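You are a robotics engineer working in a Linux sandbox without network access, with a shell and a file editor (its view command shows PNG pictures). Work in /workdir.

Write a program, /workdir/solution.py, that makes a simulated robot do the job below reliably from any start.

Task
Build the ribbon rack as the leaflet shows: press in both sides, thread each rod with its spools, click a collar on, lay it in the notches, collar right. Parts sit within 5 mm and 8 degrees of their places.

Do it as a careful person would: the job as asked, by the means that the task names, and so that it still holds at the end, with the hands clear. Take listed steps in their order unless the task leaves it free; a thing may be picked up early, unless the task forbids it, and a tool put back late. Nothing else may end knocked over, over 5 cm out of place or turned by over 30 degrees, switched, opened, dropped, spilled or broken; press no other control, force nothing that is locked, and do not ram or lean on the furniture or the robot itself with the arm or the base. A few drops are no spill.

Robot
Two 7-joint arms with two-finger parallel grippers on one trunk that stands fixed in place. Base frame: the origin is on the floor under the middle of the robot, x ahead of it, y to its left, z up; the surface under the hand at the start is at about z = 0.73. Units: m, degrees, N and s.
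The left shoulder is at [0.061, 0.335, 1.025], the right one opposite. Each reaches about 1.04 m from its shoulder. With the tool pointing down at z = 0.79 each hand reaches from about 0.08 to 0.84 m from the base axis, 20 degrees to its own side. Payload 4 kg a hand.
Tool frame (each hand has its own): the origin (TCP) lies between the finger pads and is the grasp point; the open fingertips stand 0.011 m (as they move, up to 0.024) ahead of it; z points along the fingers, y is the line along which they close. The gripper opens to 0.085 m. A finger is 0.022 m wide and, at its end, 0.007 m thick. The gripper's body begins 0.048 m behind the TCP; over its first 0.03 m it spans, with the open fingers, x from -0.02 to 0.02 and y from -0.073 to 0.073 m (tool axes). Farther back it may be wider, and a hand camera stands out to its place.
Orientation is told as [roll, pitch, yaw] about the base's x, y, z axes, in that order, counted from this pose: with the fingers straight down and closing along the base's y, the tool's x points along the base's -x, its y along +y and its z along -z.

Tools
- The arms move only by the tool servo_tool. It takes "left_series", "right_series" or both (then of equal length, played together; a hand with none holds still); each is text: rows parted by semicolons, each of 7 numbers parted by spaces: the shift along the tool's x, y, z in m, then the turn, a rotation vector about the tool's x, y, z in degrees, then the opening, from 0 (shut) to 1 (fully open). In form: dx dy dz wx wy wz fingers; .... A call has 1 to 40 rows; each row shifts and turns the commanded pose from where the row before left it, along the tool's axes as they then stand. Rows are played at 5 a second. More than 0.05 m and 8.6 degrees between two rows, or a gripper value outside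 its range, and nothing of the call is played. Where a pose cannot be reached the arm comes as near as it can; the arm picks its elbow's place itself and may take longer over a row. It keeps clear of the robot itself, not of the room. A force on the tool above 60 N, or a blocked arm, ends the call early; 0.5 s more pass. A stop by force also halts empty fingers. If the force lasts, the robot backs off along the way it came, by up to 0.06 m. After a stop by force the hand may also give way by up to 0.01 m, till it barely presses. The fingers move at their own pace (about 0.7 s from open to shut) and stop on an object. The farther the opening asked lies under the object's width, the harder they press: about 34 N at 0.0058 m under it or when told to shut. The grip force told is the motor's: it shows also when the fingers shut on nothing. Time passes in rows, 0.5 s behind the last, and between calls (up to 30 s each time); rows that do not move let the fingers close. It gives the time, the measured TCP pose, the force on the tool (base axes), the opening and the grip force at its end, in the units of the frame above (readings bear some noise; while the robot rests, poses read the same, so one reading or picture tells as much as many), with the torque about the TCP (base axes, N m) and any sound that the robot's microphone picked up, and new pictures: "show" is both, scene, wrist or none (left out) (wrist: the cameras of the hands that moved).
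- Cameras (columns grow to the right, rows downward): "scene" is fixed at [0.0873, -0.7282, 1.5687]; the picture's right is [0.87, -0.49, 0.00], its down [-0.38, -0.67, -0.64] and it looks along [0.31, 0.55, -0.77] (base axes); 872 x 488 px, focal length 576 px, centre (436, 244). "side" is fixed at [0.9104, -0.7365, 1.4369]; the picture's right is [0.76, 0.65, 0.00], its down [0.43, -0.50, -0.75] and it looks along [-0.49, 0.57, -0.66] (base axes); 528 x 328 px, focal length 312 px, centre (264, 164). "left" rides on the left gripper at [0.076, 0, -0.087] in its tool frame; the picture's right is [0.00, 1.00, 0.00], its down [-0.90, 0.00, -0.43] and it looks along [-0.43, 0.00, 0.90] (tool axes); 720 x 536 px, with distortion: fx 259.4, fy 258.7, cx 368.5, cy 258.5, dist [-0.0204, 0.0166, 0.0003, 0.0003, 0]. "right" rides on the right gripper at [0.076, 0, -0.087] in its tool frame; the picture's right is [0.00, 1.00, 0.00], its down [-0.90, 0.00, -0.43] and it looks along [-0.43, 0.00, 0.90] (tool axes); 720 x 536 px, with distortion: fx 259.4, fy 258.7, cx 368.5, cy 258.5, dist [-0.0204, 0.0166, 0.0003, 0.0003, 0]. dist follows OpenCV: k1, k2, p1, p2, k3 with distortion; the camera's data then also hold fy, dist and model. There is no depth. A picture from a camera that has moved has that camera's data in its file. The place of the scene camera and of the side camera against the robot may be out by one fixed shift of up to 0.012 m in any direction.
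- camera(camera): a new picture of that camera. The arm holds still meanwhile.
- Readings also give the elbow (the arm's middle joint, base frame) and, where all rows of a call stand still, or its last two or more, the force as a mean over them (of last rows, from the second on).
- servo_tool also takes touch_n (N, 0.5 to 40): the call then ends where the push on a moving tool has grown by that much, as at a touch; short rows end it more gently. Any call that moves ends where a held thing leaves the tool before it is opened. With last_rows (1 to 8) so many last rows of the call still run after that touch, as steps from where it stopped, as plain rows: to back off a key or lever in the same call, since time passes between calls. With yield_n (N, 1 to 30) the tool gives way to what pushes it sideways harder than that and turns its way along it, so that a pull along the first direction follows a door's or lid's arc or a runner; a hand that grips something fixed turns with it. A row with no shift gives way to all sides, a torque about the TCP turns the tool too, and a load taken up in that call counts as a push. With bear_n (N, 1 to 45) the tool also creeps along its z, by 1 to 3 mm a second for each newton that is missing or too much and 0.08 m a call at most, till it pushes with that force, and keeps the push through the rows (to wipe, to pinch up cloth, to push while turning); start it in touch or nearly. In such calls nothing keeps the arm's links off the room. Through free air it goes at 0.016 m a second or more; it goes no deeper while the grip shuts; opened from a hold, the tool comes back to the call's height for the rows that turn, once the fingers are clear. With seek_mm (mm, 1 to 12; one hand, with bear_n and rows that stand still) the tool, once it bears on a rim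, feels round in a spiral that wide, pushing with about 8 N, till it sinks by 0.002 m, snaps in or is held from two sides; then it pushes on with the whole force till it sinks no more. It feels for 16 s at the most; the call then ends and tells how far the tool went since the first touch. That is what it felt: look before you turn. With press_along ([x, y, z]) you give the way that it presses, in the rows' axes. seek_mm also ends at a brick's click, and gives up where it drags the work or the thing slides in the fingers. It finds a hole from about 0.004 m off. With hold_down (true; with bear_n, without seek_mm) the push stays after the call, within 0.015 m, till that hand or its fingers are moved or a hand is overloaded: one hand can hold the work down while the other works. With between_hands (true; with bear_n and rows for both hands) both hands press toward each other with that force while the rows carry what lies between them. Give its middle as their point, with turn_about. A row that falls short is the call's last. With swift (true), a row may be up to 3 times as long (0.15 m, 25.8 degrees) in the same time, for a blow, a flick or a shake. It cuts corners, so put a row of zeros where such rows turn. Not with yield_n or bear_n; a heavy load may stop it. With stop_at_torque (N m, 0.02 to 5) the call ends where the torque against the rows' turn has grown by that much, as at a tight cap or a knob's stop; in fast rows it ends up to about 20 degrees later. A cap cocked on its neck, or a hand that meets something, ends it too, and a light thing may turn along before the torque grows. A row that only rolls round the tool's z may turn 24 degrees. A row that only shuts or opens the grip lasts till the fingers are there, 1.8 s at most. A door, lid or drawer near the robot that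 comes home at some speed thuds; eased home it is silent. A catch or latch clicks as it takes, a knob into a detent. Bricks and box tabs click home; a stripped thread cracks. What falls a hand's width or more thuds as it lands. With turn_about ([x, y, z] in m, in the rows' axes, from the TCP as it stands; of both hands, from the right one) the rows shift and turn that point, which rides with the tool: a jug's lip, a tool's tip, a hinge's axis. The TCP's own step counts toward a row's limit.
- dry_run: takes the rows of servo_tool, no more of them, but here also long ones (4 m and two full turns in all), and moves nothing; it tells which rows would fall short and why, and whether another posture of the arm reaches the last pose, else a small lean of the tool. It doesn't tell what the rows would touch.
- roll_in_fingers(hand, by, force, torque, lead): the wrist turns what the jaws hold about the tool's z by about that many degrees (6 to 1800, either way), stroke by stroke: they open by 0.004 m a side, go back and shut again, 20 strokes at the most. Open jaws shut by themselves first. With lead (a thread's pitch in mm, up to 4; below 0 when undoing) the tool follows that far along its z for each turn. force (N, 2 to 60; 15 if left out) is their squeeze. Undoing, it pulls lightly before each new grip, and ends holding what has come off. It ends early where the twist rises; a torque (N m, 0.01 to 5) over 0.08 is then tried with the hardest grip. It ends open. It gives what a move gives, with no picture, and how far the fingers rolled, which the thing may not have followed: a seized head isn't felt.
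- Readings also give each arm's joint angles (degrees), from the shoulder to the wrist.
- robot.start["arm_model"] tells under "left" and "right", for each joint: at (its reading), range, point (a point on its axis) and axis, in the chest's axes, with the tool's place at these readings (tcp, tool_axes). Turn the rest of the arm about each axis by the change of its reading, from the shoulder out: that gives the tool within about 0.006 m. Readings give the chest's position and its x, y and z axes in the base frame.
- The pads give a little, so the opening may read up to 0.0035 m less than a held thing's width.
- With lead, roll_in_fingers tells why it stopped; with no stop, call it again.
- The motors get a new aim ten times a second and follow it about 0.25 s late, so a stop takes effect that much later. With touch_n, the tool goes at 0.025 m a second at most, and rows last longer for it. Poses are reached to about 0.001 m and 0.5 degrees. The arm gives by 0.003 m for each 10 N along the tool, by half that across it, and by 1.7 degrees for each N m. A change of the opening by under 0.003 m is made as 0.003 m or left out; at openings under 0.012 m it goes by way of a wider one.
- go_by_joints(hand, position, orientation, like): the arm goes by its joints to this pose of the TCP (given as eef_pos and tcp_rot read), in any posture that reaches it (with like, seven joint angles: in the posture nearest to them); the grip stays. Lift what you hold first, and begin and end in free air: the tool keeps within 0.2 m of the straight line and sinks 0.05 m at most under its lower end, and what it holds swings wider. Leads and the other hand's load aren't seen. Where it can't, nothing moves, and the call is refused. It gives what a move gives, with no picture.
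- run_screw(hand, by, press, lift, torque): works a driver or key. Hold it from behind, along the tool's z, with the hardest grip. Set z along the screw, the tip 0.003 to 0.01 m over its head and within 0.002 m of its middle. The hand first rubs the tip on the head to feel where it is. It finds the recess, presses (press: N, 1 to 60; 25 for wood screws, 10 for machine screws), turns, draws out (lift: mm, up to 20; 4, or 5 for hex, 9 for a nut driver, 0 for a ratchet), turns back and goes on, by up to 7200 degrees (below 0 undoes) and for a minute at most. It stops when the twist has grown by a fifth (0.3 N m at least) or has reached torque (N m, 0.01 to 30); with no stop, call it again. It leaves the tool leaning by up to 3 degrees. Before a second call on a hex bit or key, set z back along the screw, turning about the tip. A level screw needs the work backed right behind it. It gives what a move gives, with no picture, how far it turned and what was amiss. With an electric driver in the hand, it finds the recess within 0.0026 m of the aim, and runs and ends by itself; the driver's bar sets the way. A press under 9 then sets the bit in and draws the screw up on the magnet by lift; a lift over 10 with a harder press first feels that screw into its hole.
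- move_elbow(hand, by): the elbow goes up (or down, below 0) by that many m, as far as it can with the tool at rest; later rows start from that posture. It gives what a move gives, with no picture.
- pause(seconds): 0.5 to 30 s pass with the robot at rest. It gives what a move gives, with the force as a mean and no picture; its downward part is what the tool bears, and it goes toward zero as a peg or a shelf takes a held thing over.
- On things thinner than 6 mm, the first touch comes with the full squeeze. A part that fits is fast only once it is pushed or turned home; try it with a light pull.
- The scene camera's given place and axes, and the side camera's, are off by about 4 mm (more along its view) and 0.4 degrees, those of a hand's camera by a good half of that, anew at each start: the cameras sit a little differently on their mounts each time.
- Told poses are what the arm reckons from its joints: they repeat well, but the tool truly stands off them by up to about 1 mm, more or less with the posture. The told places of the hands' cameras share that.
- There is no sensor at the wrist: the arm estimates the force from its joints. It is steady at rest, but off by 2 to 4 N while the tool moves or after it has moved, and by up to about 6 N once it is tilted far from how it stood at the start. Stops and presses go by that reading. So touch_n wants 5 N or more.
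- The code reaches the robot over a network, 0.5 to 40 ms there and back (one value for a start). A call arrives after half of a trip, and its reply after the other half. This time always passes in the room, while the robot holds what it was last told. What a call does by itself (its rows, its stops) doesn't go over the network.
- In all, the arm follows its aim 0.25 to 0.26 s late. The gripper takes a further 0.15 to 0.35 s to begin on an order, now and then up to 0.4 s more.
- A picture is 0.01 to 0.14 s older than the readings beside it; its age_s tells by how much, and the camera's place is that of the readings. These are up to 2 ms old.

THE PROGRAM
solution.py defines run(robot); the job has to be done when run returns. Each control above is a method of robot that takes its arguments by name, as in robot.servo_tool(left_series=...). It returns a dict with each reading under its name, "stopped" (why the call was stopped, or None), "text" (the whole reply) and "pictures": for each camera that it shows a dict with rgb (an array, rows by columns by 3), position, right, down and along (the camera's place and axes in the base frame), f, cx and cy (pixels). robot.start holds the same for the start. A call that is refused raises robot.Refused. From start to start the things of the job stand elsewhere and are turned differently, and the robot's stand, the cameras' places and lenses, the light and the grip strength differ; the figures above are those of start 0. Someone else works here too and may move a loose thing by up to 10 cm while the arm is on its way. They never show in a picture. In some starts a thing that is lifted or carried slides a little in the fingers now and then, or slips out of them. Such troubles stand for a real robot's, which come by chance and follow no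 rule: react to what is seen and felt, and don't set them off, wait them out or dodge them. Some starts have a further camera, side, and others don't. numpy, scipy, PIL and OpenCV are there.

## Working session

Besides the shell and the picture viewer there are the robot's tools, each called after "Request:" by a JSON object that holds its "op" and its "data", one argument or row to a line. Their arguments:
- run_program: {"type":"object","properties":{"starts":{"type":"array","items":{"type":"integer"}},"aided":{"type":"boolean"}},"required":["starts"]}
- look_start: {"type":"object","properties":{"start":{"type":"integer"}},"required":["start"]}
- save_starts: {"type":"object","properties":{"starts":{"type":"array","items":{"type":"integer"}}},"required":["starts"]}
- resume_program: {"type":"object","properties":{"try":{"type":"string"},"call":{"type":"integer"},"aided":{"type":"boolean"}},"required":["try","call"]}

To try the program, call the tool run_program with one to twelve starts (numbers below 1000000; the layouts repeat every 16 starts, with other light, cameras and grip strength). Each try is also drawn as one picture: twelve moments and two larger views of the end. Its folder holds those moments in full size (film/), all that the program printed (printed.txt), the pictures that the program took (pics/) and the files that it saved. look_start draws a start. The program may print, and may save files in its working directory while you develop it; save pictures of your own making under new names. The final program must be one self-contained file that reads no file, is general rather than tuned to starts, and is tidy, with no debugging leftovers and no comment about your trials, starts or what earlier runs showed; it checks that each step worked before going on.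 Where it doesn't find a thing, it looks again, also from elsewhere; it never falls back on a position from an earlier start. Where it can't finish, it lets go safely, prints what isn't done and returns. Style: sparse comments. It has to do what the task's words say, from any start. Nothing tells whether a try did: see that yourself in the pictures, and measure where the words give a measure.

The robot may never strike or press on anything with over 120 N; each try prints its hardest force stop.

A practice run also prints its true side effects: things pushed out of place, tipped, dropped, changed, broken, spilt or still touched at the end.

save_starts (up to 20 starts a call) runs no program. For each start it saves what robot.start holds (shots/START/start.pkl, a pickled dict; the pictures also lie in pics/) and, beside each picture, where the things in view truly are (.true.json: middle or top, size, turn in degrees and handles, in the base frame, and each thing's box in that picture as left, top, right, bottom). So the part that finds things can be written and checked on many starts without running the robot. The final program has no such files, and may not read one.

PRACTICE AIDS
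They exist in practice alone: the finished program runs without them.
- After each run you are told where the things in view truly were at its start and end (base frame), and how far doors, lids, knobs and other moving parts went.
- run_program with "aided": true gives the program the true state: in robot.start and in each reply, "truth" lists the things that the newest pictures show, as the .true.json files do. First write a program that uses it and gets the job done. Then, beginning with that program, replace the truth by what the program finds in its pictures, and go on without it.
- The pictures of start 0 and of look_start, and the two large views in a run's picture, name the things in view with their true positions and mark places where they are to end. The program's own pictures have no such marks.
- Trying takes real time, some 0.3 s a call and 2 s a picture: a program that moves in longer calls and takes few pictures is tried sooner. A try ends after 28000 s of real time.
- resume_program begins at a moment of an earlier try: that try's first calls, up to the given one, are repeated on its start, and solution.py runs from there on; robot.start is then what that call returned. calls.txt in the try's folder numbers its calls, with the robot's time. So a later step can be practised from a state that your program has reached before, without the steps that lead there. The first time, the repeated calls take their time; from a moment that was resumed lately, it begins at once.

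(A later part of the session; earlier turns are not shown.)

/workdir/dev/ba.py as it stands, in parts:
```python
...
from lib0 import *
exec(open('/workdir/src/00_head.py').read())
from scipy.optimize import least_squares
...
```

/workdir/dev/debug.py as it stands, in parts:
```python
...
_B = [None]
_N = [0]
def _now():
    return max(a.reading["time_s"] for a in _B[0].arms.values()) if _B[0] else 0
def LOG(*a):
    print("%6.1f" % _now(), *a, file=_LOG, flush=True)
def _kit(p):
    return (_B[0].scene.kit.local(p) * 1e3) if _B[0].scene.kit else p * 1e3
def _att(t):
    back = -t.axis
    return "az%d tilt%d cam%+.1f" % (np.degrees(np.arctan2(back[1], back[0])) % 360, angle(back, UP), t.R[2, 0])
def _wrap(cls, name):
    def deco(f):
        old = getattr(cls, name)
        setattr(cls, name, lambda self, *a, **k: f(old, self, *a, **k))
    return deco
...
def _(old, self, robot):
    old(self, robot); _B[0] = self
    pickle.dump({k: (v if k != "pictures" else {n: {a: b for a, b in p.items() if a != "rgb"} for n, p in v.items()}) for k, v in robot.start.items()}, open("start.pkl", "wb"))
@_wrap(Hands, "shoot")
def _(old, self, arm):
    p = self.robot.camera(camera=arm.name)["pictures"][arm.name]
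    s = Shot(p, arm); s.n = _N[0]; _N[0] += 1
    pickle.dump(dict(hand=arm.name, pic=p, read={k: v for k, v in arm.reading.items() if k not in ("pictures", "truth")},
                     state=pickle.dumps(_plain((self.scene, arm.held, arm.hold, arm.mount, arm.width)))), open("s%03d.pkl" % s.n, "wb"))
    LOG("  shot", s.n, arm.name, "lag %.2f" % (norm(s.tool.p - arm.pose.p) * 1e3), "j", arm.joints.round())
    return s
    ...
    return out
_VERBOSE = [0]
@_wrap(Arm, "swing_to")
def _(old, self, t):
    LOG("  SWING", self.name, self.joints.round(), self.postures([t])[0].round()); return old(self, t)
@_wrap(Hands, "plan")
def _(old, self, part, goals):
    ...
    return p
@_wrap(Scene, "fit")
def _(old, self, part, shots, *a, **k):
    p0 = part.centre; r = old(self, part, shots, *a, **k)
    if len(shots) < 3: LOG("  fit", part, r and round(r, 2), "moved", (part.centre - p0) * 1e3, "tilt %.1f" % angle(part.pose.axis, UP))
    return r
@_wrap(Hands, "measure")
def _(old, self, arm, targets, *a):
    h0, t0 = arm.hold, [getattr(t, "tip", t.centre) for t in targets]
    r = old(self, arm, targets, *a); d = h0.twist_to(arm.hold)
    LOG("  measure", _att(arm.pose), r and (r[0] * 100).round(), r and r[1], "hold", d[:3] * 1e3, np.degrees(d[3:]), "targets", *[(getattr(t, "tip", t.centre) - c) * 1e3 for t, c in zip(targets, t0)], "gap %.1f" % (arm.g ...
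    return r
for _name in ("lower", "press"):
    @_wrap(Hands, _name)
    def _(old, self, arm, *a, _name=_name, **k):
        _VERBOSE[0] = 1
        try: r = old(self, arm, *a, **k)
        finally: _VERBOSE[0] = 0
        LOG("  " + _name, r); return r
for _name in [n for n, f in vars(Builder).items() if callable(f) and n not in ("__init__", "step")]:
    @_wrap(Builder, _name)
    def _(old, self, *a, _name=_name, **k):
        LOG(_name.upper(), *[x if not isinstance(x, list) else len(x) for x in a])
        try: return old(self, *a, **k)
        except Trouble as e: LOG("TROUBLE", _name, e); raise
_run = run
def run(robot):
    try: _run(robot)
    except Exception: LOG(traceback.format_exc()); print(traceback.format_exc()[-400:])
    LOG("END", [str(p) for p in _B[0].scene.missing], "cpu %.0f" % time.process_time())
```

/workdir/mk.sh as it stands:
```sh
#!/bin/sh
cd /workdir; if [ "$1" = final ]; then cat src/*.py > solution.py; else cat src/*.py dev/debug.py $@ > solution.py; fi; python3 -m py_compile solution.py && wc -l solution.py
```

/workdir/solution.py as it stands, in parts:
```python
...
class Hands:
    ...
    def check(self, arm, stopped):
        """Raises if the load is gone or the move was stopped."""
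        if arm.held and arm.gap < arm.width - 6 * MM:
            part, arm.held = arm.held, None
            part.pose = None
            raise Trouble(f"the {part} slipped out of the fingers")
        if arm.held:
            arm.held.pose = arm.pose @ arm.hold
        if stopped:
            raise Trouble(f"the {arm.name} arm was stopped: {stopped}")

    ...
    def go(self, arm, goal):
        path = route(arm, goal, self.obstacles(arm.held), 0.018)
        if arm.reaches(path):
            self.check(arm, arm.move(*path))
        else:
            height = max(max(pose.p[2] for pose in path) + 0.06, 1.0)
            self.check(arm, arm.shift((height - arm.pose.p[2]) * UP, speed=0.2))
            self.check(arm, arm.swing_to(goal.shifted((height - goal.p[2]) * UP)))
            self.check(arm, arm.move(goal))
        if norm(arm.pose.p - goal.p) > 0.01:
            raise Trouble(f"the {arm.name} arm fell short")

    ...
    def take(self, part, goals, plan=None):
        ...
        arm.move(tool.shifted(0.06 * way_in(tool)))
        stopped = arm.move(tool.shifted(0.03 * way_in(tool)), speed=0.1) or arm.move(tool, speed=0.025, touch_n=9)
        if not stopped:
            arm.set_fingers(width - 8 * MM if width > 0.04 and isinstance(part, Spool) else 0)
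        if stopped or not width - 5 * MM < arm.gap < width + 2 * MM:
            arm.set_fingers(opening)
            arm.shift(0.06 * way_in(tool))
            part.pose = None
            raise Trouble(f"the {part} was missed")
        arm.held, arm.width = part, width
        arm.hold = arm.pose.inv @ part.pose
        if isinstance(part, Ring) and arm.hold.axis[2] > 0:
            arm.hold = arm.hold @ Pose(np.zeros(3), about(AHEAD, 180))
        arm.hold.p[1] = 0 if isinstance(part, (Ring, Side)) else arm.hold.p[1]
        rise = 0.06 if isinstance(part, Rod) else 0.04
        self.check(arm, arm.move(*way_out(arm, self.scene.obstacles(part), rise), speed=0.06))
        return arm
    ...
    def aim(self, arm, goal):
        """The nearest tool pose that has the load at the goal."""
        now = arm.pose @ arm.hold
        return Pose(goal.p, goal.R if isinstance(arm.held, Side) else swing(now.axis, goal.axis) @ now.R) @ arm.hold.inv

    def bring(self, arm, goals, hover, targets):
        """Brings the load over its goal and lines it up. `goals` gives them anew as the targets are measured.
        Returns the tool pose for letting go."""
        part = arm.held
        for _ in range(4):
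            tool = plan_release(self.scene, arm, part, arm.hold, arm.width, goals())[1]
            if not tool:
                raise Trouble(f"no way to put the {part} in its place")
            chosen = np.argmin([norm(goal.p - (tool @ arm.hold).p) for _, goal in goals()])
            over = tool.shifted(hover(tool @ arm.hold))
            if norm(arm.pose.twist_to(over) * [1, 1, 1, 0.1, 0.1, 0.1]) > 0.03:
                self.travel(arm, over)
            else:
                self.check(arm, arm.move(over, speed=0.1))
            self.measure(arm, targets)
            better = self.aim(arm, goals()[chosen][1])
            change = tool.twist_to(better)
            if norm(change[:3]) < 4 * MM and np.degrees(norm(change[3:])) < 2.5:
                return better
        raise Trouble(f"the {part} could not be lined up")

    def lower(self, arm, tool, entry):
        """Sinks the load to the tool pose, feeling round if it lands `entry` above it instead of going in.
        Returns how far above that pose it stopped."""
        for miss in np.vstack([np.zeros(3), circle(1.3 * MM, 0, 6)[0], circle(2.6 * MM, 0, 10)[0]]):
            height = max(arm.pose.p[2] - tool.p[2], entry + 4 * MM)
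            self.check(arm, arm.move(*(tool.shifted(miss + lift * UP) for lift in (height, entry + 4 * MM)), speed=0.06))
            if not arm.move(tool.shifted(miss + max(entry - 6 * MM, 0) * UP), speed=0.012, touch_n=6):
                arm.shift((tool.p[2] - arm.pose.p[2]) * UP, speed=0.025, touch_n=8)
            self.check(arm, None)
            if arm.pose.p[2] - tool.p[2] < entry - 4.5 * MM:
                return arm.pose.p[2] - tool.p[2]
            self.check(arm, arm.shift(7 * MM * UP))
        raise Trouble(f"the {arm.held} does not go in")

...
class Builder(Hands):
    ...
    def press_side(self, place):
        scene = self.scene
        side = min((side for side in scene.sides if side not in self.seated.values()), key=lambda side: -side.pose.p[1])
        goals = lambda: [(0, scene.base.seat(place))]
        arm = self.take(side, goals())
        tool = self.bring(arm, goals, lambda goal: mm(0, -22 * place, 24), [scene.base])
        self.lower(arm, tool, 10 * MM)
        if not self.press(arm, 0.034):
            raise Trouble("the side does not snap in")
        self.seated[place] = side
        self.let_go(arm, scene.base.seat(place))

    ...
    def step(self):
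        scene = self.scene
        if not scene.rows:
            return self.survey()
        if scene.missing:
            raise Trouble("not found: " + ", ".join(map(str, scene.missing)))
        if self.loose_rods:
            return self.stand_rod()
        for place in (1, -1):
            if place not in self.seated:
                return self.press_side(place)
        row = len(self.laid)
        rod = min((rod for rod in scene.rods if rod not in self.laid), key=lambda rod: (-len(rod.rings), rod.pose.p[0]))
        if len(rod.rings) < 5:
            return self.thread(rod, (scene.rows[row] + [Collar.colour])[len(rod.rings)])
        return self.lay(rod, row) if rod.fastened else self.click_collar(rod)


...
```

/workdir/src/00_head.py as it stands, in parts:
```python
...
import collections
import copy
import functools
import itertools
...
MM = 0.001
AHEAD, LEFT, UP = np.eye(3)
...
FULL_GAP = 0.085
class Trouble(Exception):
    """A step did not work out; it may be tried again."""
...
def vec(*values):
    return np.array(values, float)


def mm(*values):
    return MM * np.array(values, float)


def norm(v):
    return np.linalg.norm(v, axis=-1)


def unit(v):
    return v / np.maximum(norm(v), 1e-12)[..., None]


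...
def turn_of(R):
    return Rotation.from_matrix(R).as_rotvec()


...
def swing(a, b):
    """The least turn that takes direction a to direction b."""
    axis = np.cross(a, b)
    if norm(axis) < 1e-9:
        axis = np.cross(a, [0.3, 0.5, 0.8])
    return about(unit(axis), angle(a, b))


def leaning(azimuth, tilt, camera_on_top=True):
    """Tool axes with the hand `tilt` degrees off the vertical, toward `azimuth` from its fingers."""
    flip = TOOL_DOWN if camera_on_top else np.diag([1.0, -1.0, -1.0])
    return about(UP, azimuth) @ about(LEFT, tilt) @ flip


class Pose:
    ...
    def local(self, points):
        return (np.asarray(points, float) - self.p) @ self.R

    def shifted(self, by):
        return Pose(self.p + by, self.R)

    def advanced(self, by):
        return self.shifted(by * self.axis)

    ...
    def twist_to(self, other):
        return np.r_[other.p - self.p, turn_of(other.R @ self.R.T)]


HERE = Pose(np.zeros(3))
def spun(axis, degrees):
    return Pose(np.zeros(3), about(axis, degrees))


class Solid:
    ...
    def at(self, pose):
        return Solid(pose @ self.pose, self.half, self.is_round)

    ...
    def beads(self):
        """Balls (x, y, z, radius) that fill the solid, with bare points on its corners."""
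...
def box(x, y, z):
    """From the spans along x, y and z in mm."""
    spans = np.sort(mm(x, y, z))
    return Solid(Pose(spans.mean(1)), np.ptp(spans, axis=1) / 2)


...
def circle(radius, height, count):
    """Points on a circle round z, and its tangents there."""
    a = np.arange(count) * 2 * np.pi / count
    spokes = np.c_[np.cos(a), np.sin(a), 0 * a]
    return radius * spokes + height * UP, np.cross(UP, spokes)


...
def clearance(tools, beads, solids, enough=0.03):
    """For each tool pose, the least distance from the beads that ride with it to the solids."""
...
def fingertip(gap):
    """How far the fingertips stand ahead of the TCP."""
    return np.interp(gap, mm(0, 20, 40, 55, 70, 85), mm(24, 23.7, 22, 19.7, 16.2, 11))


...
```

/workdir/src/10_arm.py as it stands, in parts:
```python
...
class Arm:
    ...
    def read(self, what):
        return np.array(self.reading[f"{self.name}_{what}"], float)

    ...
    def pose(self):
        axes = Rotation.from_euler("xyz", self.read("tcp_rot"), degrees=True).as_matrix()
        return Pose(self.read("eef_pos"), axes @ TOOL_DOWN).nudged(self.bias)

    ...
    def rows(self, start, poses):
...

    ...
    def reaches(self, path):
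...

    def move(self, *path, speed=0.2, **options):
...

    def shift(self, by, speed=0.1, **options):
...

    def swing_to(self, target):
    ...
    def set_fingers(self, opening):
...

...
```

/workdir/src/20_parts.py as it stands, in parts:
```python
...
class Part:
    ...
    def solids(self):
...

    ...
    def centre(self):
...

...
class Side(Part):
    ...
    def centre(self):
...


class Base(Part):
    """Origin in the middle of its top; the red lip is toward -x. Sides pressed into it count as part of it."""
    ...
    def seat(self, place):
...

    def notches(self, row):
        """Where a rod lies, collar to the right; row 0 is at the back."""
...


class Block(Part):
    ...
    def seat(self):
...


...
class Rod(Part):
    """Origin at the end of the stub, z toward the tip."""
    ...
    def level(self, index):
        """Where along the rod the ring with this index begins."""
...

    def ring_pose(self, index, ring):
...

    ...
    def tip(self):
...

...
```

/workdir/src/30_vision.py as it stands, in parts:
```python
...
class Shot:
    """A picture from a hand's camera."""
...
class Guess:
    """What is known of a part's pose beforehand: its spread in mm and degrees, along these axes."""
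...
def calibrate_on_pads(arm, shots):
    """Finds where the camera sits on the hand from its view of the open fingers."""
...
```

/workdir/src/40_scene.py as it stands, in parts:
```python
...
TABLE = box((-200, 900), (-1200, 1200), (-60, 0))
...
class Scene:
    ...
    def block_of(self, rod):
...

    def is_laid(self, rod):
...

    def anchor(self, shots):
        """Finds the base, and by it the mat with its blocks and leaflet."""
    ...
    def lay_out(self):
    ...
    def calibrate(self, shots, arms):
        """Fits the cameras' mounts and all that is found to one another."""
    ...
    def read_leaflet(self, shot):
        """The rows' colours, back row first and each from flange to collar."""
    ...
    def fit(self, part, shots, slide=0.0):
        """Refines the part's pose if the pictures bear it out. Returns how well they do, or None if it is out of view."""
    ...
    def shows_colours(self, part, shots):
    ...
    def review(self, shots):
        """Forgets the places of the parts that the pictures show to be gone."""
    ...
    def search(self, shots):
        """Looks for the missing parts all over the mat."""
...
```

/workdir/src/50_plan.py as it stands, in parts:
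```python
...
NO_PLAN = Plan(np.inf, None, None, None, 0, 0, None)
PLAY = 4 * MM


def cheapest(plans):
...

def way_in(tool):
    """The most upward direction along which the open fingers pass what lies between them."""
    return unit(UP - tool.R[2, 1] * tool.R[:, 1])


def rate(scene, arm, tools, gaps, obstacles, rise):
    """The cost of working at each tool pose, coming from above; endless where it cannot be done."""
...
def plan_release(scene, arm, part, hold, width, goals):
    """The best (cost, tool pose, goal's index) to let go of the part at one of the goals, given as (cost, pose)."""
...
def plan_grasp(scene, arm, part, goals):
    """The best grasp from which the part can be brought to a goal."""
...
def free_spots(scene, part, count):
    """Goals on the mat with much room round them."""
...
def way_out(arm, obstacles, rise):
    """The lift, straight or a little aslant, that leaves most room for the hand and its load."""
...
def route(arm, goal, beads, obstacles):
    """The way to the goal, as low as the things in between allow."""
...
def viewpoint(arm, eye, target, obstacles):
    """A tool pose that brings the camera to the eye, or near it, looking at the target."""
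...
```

```bash
cd /workdir && cat > src/60_job.py <<'EOF'


# ---------------------------------------------------------------- looking, taking and placing

# Where the cameras go and what they look at, in mm from the foot of the base.
LEAFLET_VIEW = (-20, -90, 330), (160, -110, 30)
VIEWS = {"right": [((70, -260, 330), (-10, -300, 0)), ((-150, -230, 330), (-20, -220, 0)),
                   ((-190, 60, 300), (0, 130, 20)), ((30, -20, 320), (0, 160, 20))],
         "left": [((-170, 220, 310), (0, 200, 20)), ((-40, 390, 320), (0, 330, 0)), ((10, 340, 310), (0, 120, 20)),
                  ((130, 170, 350), (20, 160, 20))]}


class Hands:
    def __init__(self, robot):
        self.robot, self.scene = robot, Scene()
        self.arms = {name: Arm(robot, name) for name in ("left", "right")}
        self.active = self.aimed = None
        self.random = np.random.default_rng(0)

    @property
    def holder(self):
        return next((arm for arm in self.arms.values() if arm.held), None)

    def obstacles(self, *but):
        if not self.scene.kit:
            return [box((200, 1200), (-1000, 1000), (700, 900))]
        return self.scene.obstacles(*but) + [TABLE.at(self.scene.kit)]

    def check(self, arm, stopped=None):
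        """Raises if the load is gone or the move was stopped."""
        if arm.held and arm.gap < arm.width - 6 * MM:
            part, arm.held = arm.held, None
            part.pose = None
            raise Trouble(f"the {part} slipped out of the fingers")
        if arm.held:
            arm.held.pose = arm.pose @ arm.hold
        if stopped:
            raise Trouble(f"the {arm.name} arm was stopped")

    def park(self, arm):
        self.go(arm, Pose([0.34, np.copysign(0.48, arm.shoulder[1]), 1.04], leaning(180, 5)), arm.opening)

    def travel(self, arm, goal, opening=None):
        for other in self.arms.values():
            if other is not arm and self.active is not arm:
                self.park(other)
        self.active = arm
        self.go(arm, goal, opening or arm.opening)

    def go(self, arm, goal, opening):
        path = route(arm, goal, arm.beads() if arm.held else arm.beads(opening), self.obstacles(arm.held))
        if opening != arm.opening and path[0].p[2] > arm.pose.p[2] + 5 * MM:
            self.check(arm, arm.move(path[0]))
        arm.opening = opening
        if arm.reaches(path):
            self.check(arm, arm.move(*path))
        else:
            height = max(pose.p[2] for pose in path) + 0.07
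            self.check(arm, arm.shift((height - arm.pose.p[2]) * UP, speed=0.2))
            self.check(arm, arm.swing_to(goal.shifted((height - goal.p[2]) * UP)))
            self.check(arm, arm.move(goal))
        if norm(arm.pose.p - goal.p) > 0.01:
            raise Trouble(f"the {arm.name} arm fell short")

    def shoot(self, arm):
        shot = Shot(self.robot.camera(camera=arm.name)["pictures"][arm.name], arm)
        arm.bias += arm.pose.twist_to(shot.tool)
        return shot

    def view(self, arm, eye, target, stray=0.0):
        eye = eye + stray * self.random.uniform(-1, 1, 3) * [1, 1, 0.4]
        self.travel(arm, viewpoint(arm, eye, target, self.obstacles(arm.held)), None if arm.held else FULL_GAP)
        return self.shoot(arm)

    def tour(self, stray):
        arms = sorted(self.arms.values(), key=lambda arm: arm is not self.active)
        return [self.view(arm, *self.scene.kit @ mm(*view), stray) for arm in arms for view in VIEWS[arm.name]]

    def confirm(self, arm, part, slide):
        """Measures the part from where the hand is. Raises if it is in view but not there."""
        support = self.scene.fit(part, [self.shoot(arm)], slide)
        if support is not None and support < part.SURE:
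            raise Trouble(f"the {part} is not where it should be")

    def plan(self, part, goals):
        plans = [plan_grasp(self.scene, arm, part, goals) for arm in self.arms.values()]
        return cheapest(plan._replace(cost=plan.cost + 0.15 * (plan.arm is not self.active)) for plan in plans)

    def take(self, plan):
        """Picks the part up and lifts it clear. Returns the arm that holds it."""
        _, arm, part, tool, width, opening, _ = plan
        if not arm:
            raise Trouble("there is no room to take the next part")
        self.aimed, grasp = tool, part.pose.local(tool.p)
        self.travel(arm, tool.shifted(0.06 * way_in(tool)), max(opening, 0.05))
        self.confirm(arm, part, 6 * MM)
        tool = Pose([*(part.pose @ grasp)[:2], tool.p[2]], tool.R)
        arm.opening = opening
        self.check(arm, arm.move(*(tool.shifted(back * way_in(tool)) for back in (0.06, 0.03)), speed=0.05))
        if arm.move(tool, speed=0.025, touch_n=9) and norm(arm.pose.p - tool.p) < 3 * MM:
            arm.shift(2.5 * MM * UP)
        if norm(arm.pose.p - tool.p) < 5 * MM:
            arm.set_fingers(width - 8 * MM if isinstance(part, Spool) else 0)
        if not width - 4 * MM < arm.gap < width + 2.5 * MM:
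            arm.set_fingers(opening)
            arm.shift(0.06 * way_in(tool))
            raise Trouble(f"the {part} was missed")
        arm.held, arm.width, arm.origin = part, width, part.pose
        arm.hold = arm.pose.inv @ part.pose
        if isinstance(part, Ring) and arm.hold.axis[2] > 0:
            arm.hold = arm.hold @ spun(AHEAD, 180)
        arm.hold = centred(part, arm.hold)
        self.check(arm, arm.move(*way_out(arm, self.scene.obstacles(part), 0.05), speed=0.06))
        return arm

    def measure(self, arm, target):
        """Finds afresh how the load sits in the fingers, and where its target stands."""
        shot, part, fits = self.shoot(arm), arm.held, []
        for pitch, slide in ((0, 3), (0, 16), (-15, 16), (15, 16), (-35, 16), (35, 16)):
            part.pose = shot.tool @ PADS @ spun(LEFT, pitch) @ PADS.inv @ arm.hold
            guess = Guess(part, (4, 0.5, 4), (0.3, 4, 0.3), shot.tool.R, (shot.tool @ PADS).p)
            support = adjust([guess], [shot], self.scene.parts, slide * MM, (5, 3, 2, 1.5))[0][0]
            fits.append((support - 0.005 * slide - 0.001 * abs(pitch), part.pose))
        support, part.pose = max(fits, key=lambda fit: fit[0])
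        if support > 0.3:
            arm.hold = shot.tool.inv @ part.pose
        self.check(arm)
        if support <= 0.3:
            raise Trouble(f"the {part} cannot be made out in the fingers")
        support = self.scene.fit(target, [shot], 3 * MM) if target else None
        if support is not None and support < 0.35 and not isinstance(target, Block):
            raise Trouble(f"the {target} is not where it should be")

    def aim(self, arm, goal):
        """The nearest tool pose that has the load at the goal."""
        now = arm.pose @ arm.hold
        return Pose(goal.p, goal.R if isinstance(arm.held, Side) else swing(now.axis, goal.axis) @ now.R) @ arm.hold.inv

    def bring(self, arm, goals, hover, target=None):
        """Brings the load to `hover` from one of its goals and lines it up. Returns the tool pose for letting go."""
        part = arm.held
        for _ in range(4):
            _, tool, chosen = plan_release(self.scene, arm, part, arm.hold, arm.width, goals())
            if not tool:
                raise Trouble(f"there is no way to put the {part} in its place")
            self.aimed, over = tool, tool.shifted(hover(tool))
            if norm(arm.pose.twist_to(over) * [1, 1, 1, 0.1, 0.1, 0.1]) > 0.03:
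                self.travel(arm, over)
            else:
                self.check(arm, arm.move(over, speed=0.1))
            self.measure(arm, target)
            better = self.aim(arm, goals()[chosen][1])
            if norm(tool.twist_to(better) * [1, 1, 1, 0.1, 0.1, 0.1]) < 5 * MM:
                return better
        raise Trouble(f"the {part} could not be lined up")

    def lower(self, arm, tool, entry, slack):
        """Sinks the load to the tool pose, slowly where it enters, and feels round if it lands over `slack` too high."""
        for miss in np.vstack([np.zeros(3), circle(1.3 * MM, 0, 6)[0], circle(2.6 * MM, 0, 10)[0]]):
            over = lambda height: tool.shifted(miss + height * UP)
            height = arm.pose.p[2] - tool.p[2]
            start = min(height, entry + 5 * MM)
            self.check(arm, arm.move(over(height), over(start), speed=0.06))
            if not arm.move(over(max(start - 11 * MM, 0)), speed=0.012, touch_n=6):
                arm.shift((tool.p[2] - arm.pose.p[2]) * UP, speed=0.025, touch_n=8)
            self.check(arm)
            if arm.pose.p[2] - tool.p[2] < slack:
                return
            self.check(arm, arm.shift(7 * MM * UP))
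        raise Trouble(f"the {arm.held} does not go in")

    def press(self, arm, travel):
        """Pushes straight down till something snaps home or bears the full push, then takes the push off."""
        rest, floor = arm.force, arm.pose.p[2] - travel
        arm.heard, home = "", False
        for _ in range(45):
            push = arm.force - rest
            home = "snap" in arm.heard or push[2] > 51
            if home or arm.pose.p[2] < floor:
                break
            if arm.shift(0.15 * MM * push * [1, 1, 0] * (norm(push[:2]) > 3) - 2.5 * MM * UP):
                break
        for _ in range(6):
            push = arm.force - rest
            if push[2] < 4:
                break
            arm.shift(0.45 * MM * push[2] * UP + 0.15 * MM * push * [1, 1, 0])
        return home or "snap" in arm.heard

    def let_go(self, arm, pose, rise=0.05):
        part, arm.held = arm.held, None
        arm.set_fingers(arm.width + 2 * PLAY)
        part.pose = pose
        self.check(arm, arm.shift(rise * way_in(arm.pose)))

    def put(self, arm, goals, entry=0.0, target=None):
        """Sets the load down at one of the goals, `entry` deep into a hole there."""
        part = arm.held
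        tool = self.bring(arm, goals, lambda tool: (entry + 0.018) * UP, target)
        self.lower(arm, tool, entry, entry - 6 * MM if entry else 8 * MM)
        self.let_go(arm, min((goal for _, goal in goals()), key=lambda goal: norm(goal.p - part.pose.p)))
        self.confirm(arm, part, 4 * MM)

    def put_away(self, arm):
        """Frees the hand: sets its load back where it came from, or else on the mat."""
        part = arm.held
        socket = isinstance(part, Side) or isinstance(part, Rod) and self.scene.block_of(Rod(arm.origin))
        with contextlib.suppress(Trouble):
            spots = [(0, arm.origin)] if socket else free_spots(self.scene, part, 4)
            self.put(arm, lambda: spots, 18 * MM if socket else 0.0)
        if arm.held:
            with contextlib.suppress(Trouble):
                spot = free_spots(self.scene, part, 1)[0][1]
                self.travel(arm, arm.pose.shifted(Pose(spot @ part.pose.local(part.centre)).p - part.centre + 0.1 * UP))
            arm.shift((self.scene.kit.p[2] + 0.02 - arm.pose.p[2]) * UP, speed=0.025, touch_n=6)
            self.let_go(arm, None)


# ---------------------------------------------------------------- the job

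class Builder(Hands):
    def __init__(self, robot):
        super().__init__(robot)
        self.doubtful, self.checked, self.setbacks = False, False, 0

    @property
    def stray(self):
        """How far to move off the usual viewpoints."""
        return 0.025 * min(self.setbacks, 3)

    def survey(self):
        self.scene = scene = Scene()
        right, arms = self.arms["right"], list(self.arms.values())
        first = self.view(right, vec(0.55, -0.08, 1.16), vec(0.58, -0.08, 0.75), self.stray)
        calibrate_on_pads(right, [first])
        scene.anchor([first])
        leaflet = self.view(right, *scene.kit @ mm(*LEAFLET_VIEW), self.stray)
        shots = [first, leaflet] + self.tour(self.stray)
        for arm in arms:
            calibrate_on_pads(arm, [shot for shot in shots if shot.arm is arm])
        scene.fit(scene.base, shots, 5 * MM)
        scene.calibrate(shots, arms)
        scene.lay_out()
        scene.read_leaflet(leaflet)
        scene.search(shots)
        scene.calibrate(shots, arms)

    def look_again(self):
        shots = self.tour(self.stray)
        self.scene.review(shots)
        self.scene.search(shots)
        if self.scene.missing:
            raise Trouble("not found: " + ", ".join(map(str, self.scene.missing)))

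    def stand_rod(self, rods):
        """Stands one of these rods in a block, or first lays it where it can be taken for that."""
        scene, options = self.scene, []
        for rod in rods:
            for block in scene.blocks:
                column = np.vstack([solid.beads() for solid in Rod(block.seat.shifted(0.02 * UP)).solids])
                if clearance([HERE], column, scene.solids(rod, block))[0] > 2 * MM:
                    options.append((self.plan(rod, [(norm(block.pose.p - rod.pose.p), block.seat)]), block))
            if min([plan.cost for plan, _ in options if plan.part is rod], default=np.inf) > 2.8:
                spots = [(cost + 0.7, pose) for cost, pose in free_spots(scene, rod, 4)]
                options.append((self.plan(rod, spots), spots))
        plan, place = min(options, key=lambda option: option[0].cost - (option[0].arm and 25 * option[0].part.centre[2] or 0))
        arm = self.take(plan)
        if isinstance(place, Block):
            self.put(arm, lambda: [(0, place.seat)], 18 * MM, place)
        else:
            self.put(arm, lambda: place)

    def press_side(self, place):
        base = self.scene.base
        goals = lambda: [(0, base.seat(place))]
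        arm = self.holder or self.take(self.plan(max(self.scene.sides, key=lambda side: side.pose.p[1]), goals()))
        tool = self.bring(arm, goals, lambda tool: 0.024 * UP - 0.35 * Base.SEATS[place].p * LEFT, base)
        self.lower(arm, tool, 10 * MM, 5 * MM)
        if not self.press(arm, 0.034):
            raise Trouble("the side does not snap in")
        self.scene.sides.remove(arm.held)
        base.filled.append(place)
        self.let_go(arm, None)
        self.confirm(arm, base, 3 * MM)

    def thread(self, rod):
        scene, index = self.scene, len(rod.rings)
        rings = [ring for ring in scene.rings if ring.colour == scene.rows[rod.row][index]]
        is_spool = isinstance(rings[0], Spool)
        lifts = mm(4, 12, 22, 35) if is_spool else mm(3, 12)
        goals = lambda: [(40 * lift, rod.ring_pose(index, rings[0]).advanced(lift)) for lift in lifts]
        arm = self.holder or self.take(cheapest(self.plan(ring, goals()) for ring in rings))
        ring = arm.held
        entry = lambda tool: rod.tip[2] + ring.HEIGHT / 2 * MM - (tool @ arm.hold).p[2]
        aside = lambda tool: -(ring.RADIUS + 16) * MM * unit(tool.R[:, 0] * [1, 1, 0])
        tool = self.bring(arm, goals, lambda tool: (entry(tool) + 0.012) * UP + aside(tool), rod)
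        self.lower(arm, tool, entry(tool), 8 * MM if is_spool else entry(tool) - 5 * MM)
        scene.rings.remove(ring)
        rod.rings.append(ring)
        self.let_go(arm, None, rod.tip[2] + 0.035 - arm.pose.p[2])
        self.confirm(arm, rod, 3 * MM)

    def click_collar(self, rod):
        """Presses the collar home with a fingertip on each side of the rod."""
        gap, options = 15 * MM, []
        top = rod.pose @ mm(0, 0, rod.level(len(rod.rings)))
        tools = [Pose(top + fingertip(gap) * UP, leaning(azimuth, 0)) for azimuth in range(0, 360, 10)]
        for arm in self.arms.values():
            costs = rate(self.scene, arm, tools, [gap], self.scene.obstacles(rod), 0.04) + 0.5 * (arm is not self.active)
            options += [(cost + 0.1 * norm(turn_of(tool.R @ arm.pose.R.T)), arm, tool) for cost, tool in zip(costs, tools)]
        _, arm, tool = min(options, key=lambda option: option[0])
        self.aimed = tool
        self.travel(arm, tool.shifted(0.035 * UP), gap)
        arm.move(tool.shifted(6 * MM * UP), speed=0.025, touch_n=8)
        pressed = self.press(arm, arm.pose.p[2] - tool.p[2] + 5 * MM)
        rod.fastened = pressed and arm.pose.p[2] - tool.p[2] < 5 * MM
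        self.check(arm, arm.shift(0.04 * UP))
        if not rod.fastened:
            raise Trouble("the collar does not click on")

    def lay(self, rod):
        base = self.scene.base
        goals = lambda: [(0, base.notches(rod.row))]
        self.put(self.holder or self.take(self.plan(rod, goals())), goals, 17 * MM, base)

    def inspect(self):
        """Looks the finished rack over."""
        scene, rack = self.scene, self.scene.base.pose
        shots = [self.view(self.active, rack @ mm(*eye), rack @ mm(0, 0, 50), self.stray)
                 for eye in ((-130, -90, 270), (-130, 90, 270), (20, 0, 310))]
        scene.review(shots)
        if scene.missing or not all(scene.is_laid(rod) and scene.shows_colours(rod, shots) for rod in scene.rods):
            raise Trouble("the rack does not look as it should")
        self.checked = True

    def left_to_do(self):
        scene = self.scene
        tasks = [f"press in the {place} side" for place in Base.SEATS if place not in scene.base.filled]
        for row, name in enumerate(("back", "middle", "front")):
            rod = next((rod for rod in scene.rods if rod.row == row), Rod())
            tasks += [f"thread the {name} rod"] * (len(rod.rings) < 4) + [f"click its collar on"] * (not rod.fastened)
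            tasks += [f"lay the {name} rod in its notches"] * (not scene.is_laid(rod))
        return tasks or ["look the rack over"]

    def step(self):
        """Does the next thing that the state of the kit asks for."""
        scene = self.scene
        if not scene.rows:
            return self.survey()
        if not self.holder and (self.doubtful or scene.missing):
            self.doubtful = False
            return self.look_again()
        loose = [rod for rod in scene.rods if not rod.fastened and not scene.block_of(rod)]
        if loose:
            return self.put_away(self.holder) if self.holder else self.stand_rod(loose)
        for place in Base.SEATS:
            if place not in scene.base.filled:
                return self.press_side(place)
        for row in range(3):
            rod = min(scene.rods, key=lambda rod: (rod.row != row, rod.row is not None, rod.pose.p[0]))
            rod.row = row
            if len(rod.rings) < len(scene.rows[row]):
                return self.thread(rod)
            if not rod.fastened:
                return self.click_collar(rod)
            if self.holder or not scene.is_laid(rod):
                return self.lay(rod)
        return self.inspect()

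    def work(self):
        """Returns why the job was given up, or None once it is done."""
        fewest, failed_holding = np.inf, False
        for _ in range(150):
            try:
                if failed_holding and self.holder and self.setbacks > 1:
                    self.put_away(self.holder)
                self.step()
                failed_holding = False
            except (Trouble, self.robot.Refused) as trouble:
                self.doubtful, self.setbacks, failed_holding = True, self.setbacks + 1, bool(self.holder)
                if self.aimed:
                    self.active.shunned.append(self.aimed)
                    self.aimed = None
                if self.setbacks > 9:
                    return trouble
            if self.checked:
                return None
            remaining = len(self.left_to_do()) + len(self.scene.rings) - sum(map(bool, map(self.scene.block_of, self.scene.rods))) / 4
            if self.scene.rows and remaining < fewest:
                fewest, self.setbacks = remaining, 0
        return "there is no headway"

    def withdraw(self):
        for arm in self.arms.values():
            with contextlib.suppress(Trouble, self.robot.Refused):
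                if arm.held:
                    self.put_away(arm)
            with contextlib.suppress(Trouble, self.robot.Refused):
                self.park(arm)


def run(robot):
    builder = Builder(robot)
    reason = builder.work()
    builder.withdraw()
    if reason:
        print(f"Given up, since {reason}. Still to do: {', '.join(builder.left_to_do())}.")
EOF
python3 - <<'EOF'
def sub(path, a, b, count=1):
    s = open(path).read(); assert a in s, (path, a); open(path, 'w').write(s.replace(a, b, count))
sub('/workdir/src/00_head.py', 'import copy\n', 'import contextlib\nimport copy\n')
sub('/workdir/src/50_plan.py', '''def way_in(tool):''', '''def centred(part, hold):
    """The part's pose in the tool frame once the fingers have squared it and drawn it to their middle."""
    pivot = hold @ (hold.local(PADS.p) * ([1, 0, 1] if isinstance(part, Side) else [0, 0, 1]))
    if isinstance(part, Side):
        spin = swing(hold.R[:, 1], LEFT * np.sign(hold.R[1, 1]))
    else:
        spin = swing(hold.axis, hold.axis * [1, 0, 1])
    return Pose(pivot * [1, 0, 1] + spin @ (hold.p - pivot), spin @ hold.R)


def way_in(tool):''')
sub('/workdir/src/50_plan.py', 'PLAY = 4 * MM\n', 'PLAY = 4 * MM\nPADS = Pose(mm(0, 0, 12))\n')
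sub('/workdir/src/00_head.py', '''    axis = np.cross(a, b)
    if norm(axis) < 1e-9:
        axis = np.cross(a, [0.3, 0.5, 0.8])''', '''    axis = np.cross(unit(a), unit(b))
    if norm(axis) < 1e-9:
        axis = np.cross(a, [0.3, 0.5, 0.8])''')
f='/workdir/dev/debug.py'
s=open(f).read()
s=s.replace('''    p = self.robot.camera(camera=arm.name)["pictures"][arm.name]
    s = Shot(p, arm); s.n = _N[0]; _N[0] += 1
''','''    p = self.robot.camera(camera=arm.name)["pictures"][arm.name]
    s = Shot(p, arm); s.n = _N[0]; _N[0] += 1; arm.bias += arm.pose.twist_to(s.tool)
''').replace('''"lag %.2f" % (norm(s.tool.p - arm.pose.p) * 1e3), "j"''','''"bias", arm.bias[:3] * 1e3, "j"''')
a,b=s.index('@_wrap(Hands, "measure")'),s.index('for _name in ("lower"')
s=s[:a]+'''@_wrap(Hands, "measure")
def _(old, self, arm, target):
    h0 = arm.hold
    try: return old(self, arm, target)
    finally:
        if arm.held:
            c = h0.local(PADS.p); d = h0.twist_to(arm.hold)
            LOG("  measure", _att(arm.pose), "hold", (arm.hold @ c - PADS.p) * 1e3, np.degrees(d[3:]), "gap %.1f" % (arm.gap * 1e3), "supports", *_ADJ[-7:])
_ADJ = []
_adjust = adjust
def adjust(*a, **k):
    r = _adjust(*a, **k); _ADJ.append("%d/%d" % (r[0][0] * 100, r[1][0])); return r
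@_wrap(Hands, "take")
def _(old, self, p):
    if p.arm: LOG("  TAKE", p.part, _kit(p.part.centre), "%.2f" % p.cost, p.arm.name, _att(p.tool), "in part", p.part.pose.local(p.tool.p) * 1e3, "open %d" % (p.opening * 1e3))
    return old(self, p)
@_wrap(Scene, "search")
def _(old, self, shots):
    before = self.missing; old(self, shots)
    if len(before) < 10: LOG("  search", *["%s %s" % (p, p.pose and (_kit(p.centre), p.pose.axis.round(2))) for p in before])
    else: LOG("  search missing", *self.missing, "| rods", *[(_kit(p.pose.p), _kit(p.tip)) for p in self.rods if p.pose])
'''+s[b:]
a,b=s.index('@_wrap(Hands, "plan")'),s.index('@_wrap(Scene, "fit")')
s=s[:a]+s[b:]
s=s.replace('if len(shots) < 3: LOG("  fit", part, r and round(r, 2),','if len(shots) < 2 or _REV[0]: LOG("  fit", part, _ADJ[-1],')
s=s.replace('_VERBOSE = [0]','''_VERBOSE = [0]
_REV = [0]
@_wrap(Scene, "review")
def _(old, self, shots):
    k = len(_ADJ); known = [p for p in self.movable if p.pose]; old(self, shots); LOG("  review", *_ADJ[k:], "lost", *[p for p in known if not p.pose])''')
s=s.replace('n not in ("__init__", "step")]:','n not in ("__init__", "step", "left_to_do", "work")] + ["put_away"]:')
s=s.replace('''except Trouble as e: LOG("TROUBLE", _name, e); raise''','''except (Trouble, self.robot.Refused) as e: LOG("TROUBLE", _name, e); _TR.append("%d:%s" % (_now(), e)); raise''').replace('_run = run','_TR = []\n_run = run')
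s=s.replace('''    LOG("END",''','''    print("OK" if _B[0].checked else "FAIL", _TR)
    LOG("END",''')
open(f,'w').write(s)
EOF
./mk.sh
```

```text
1842 solution.py
```

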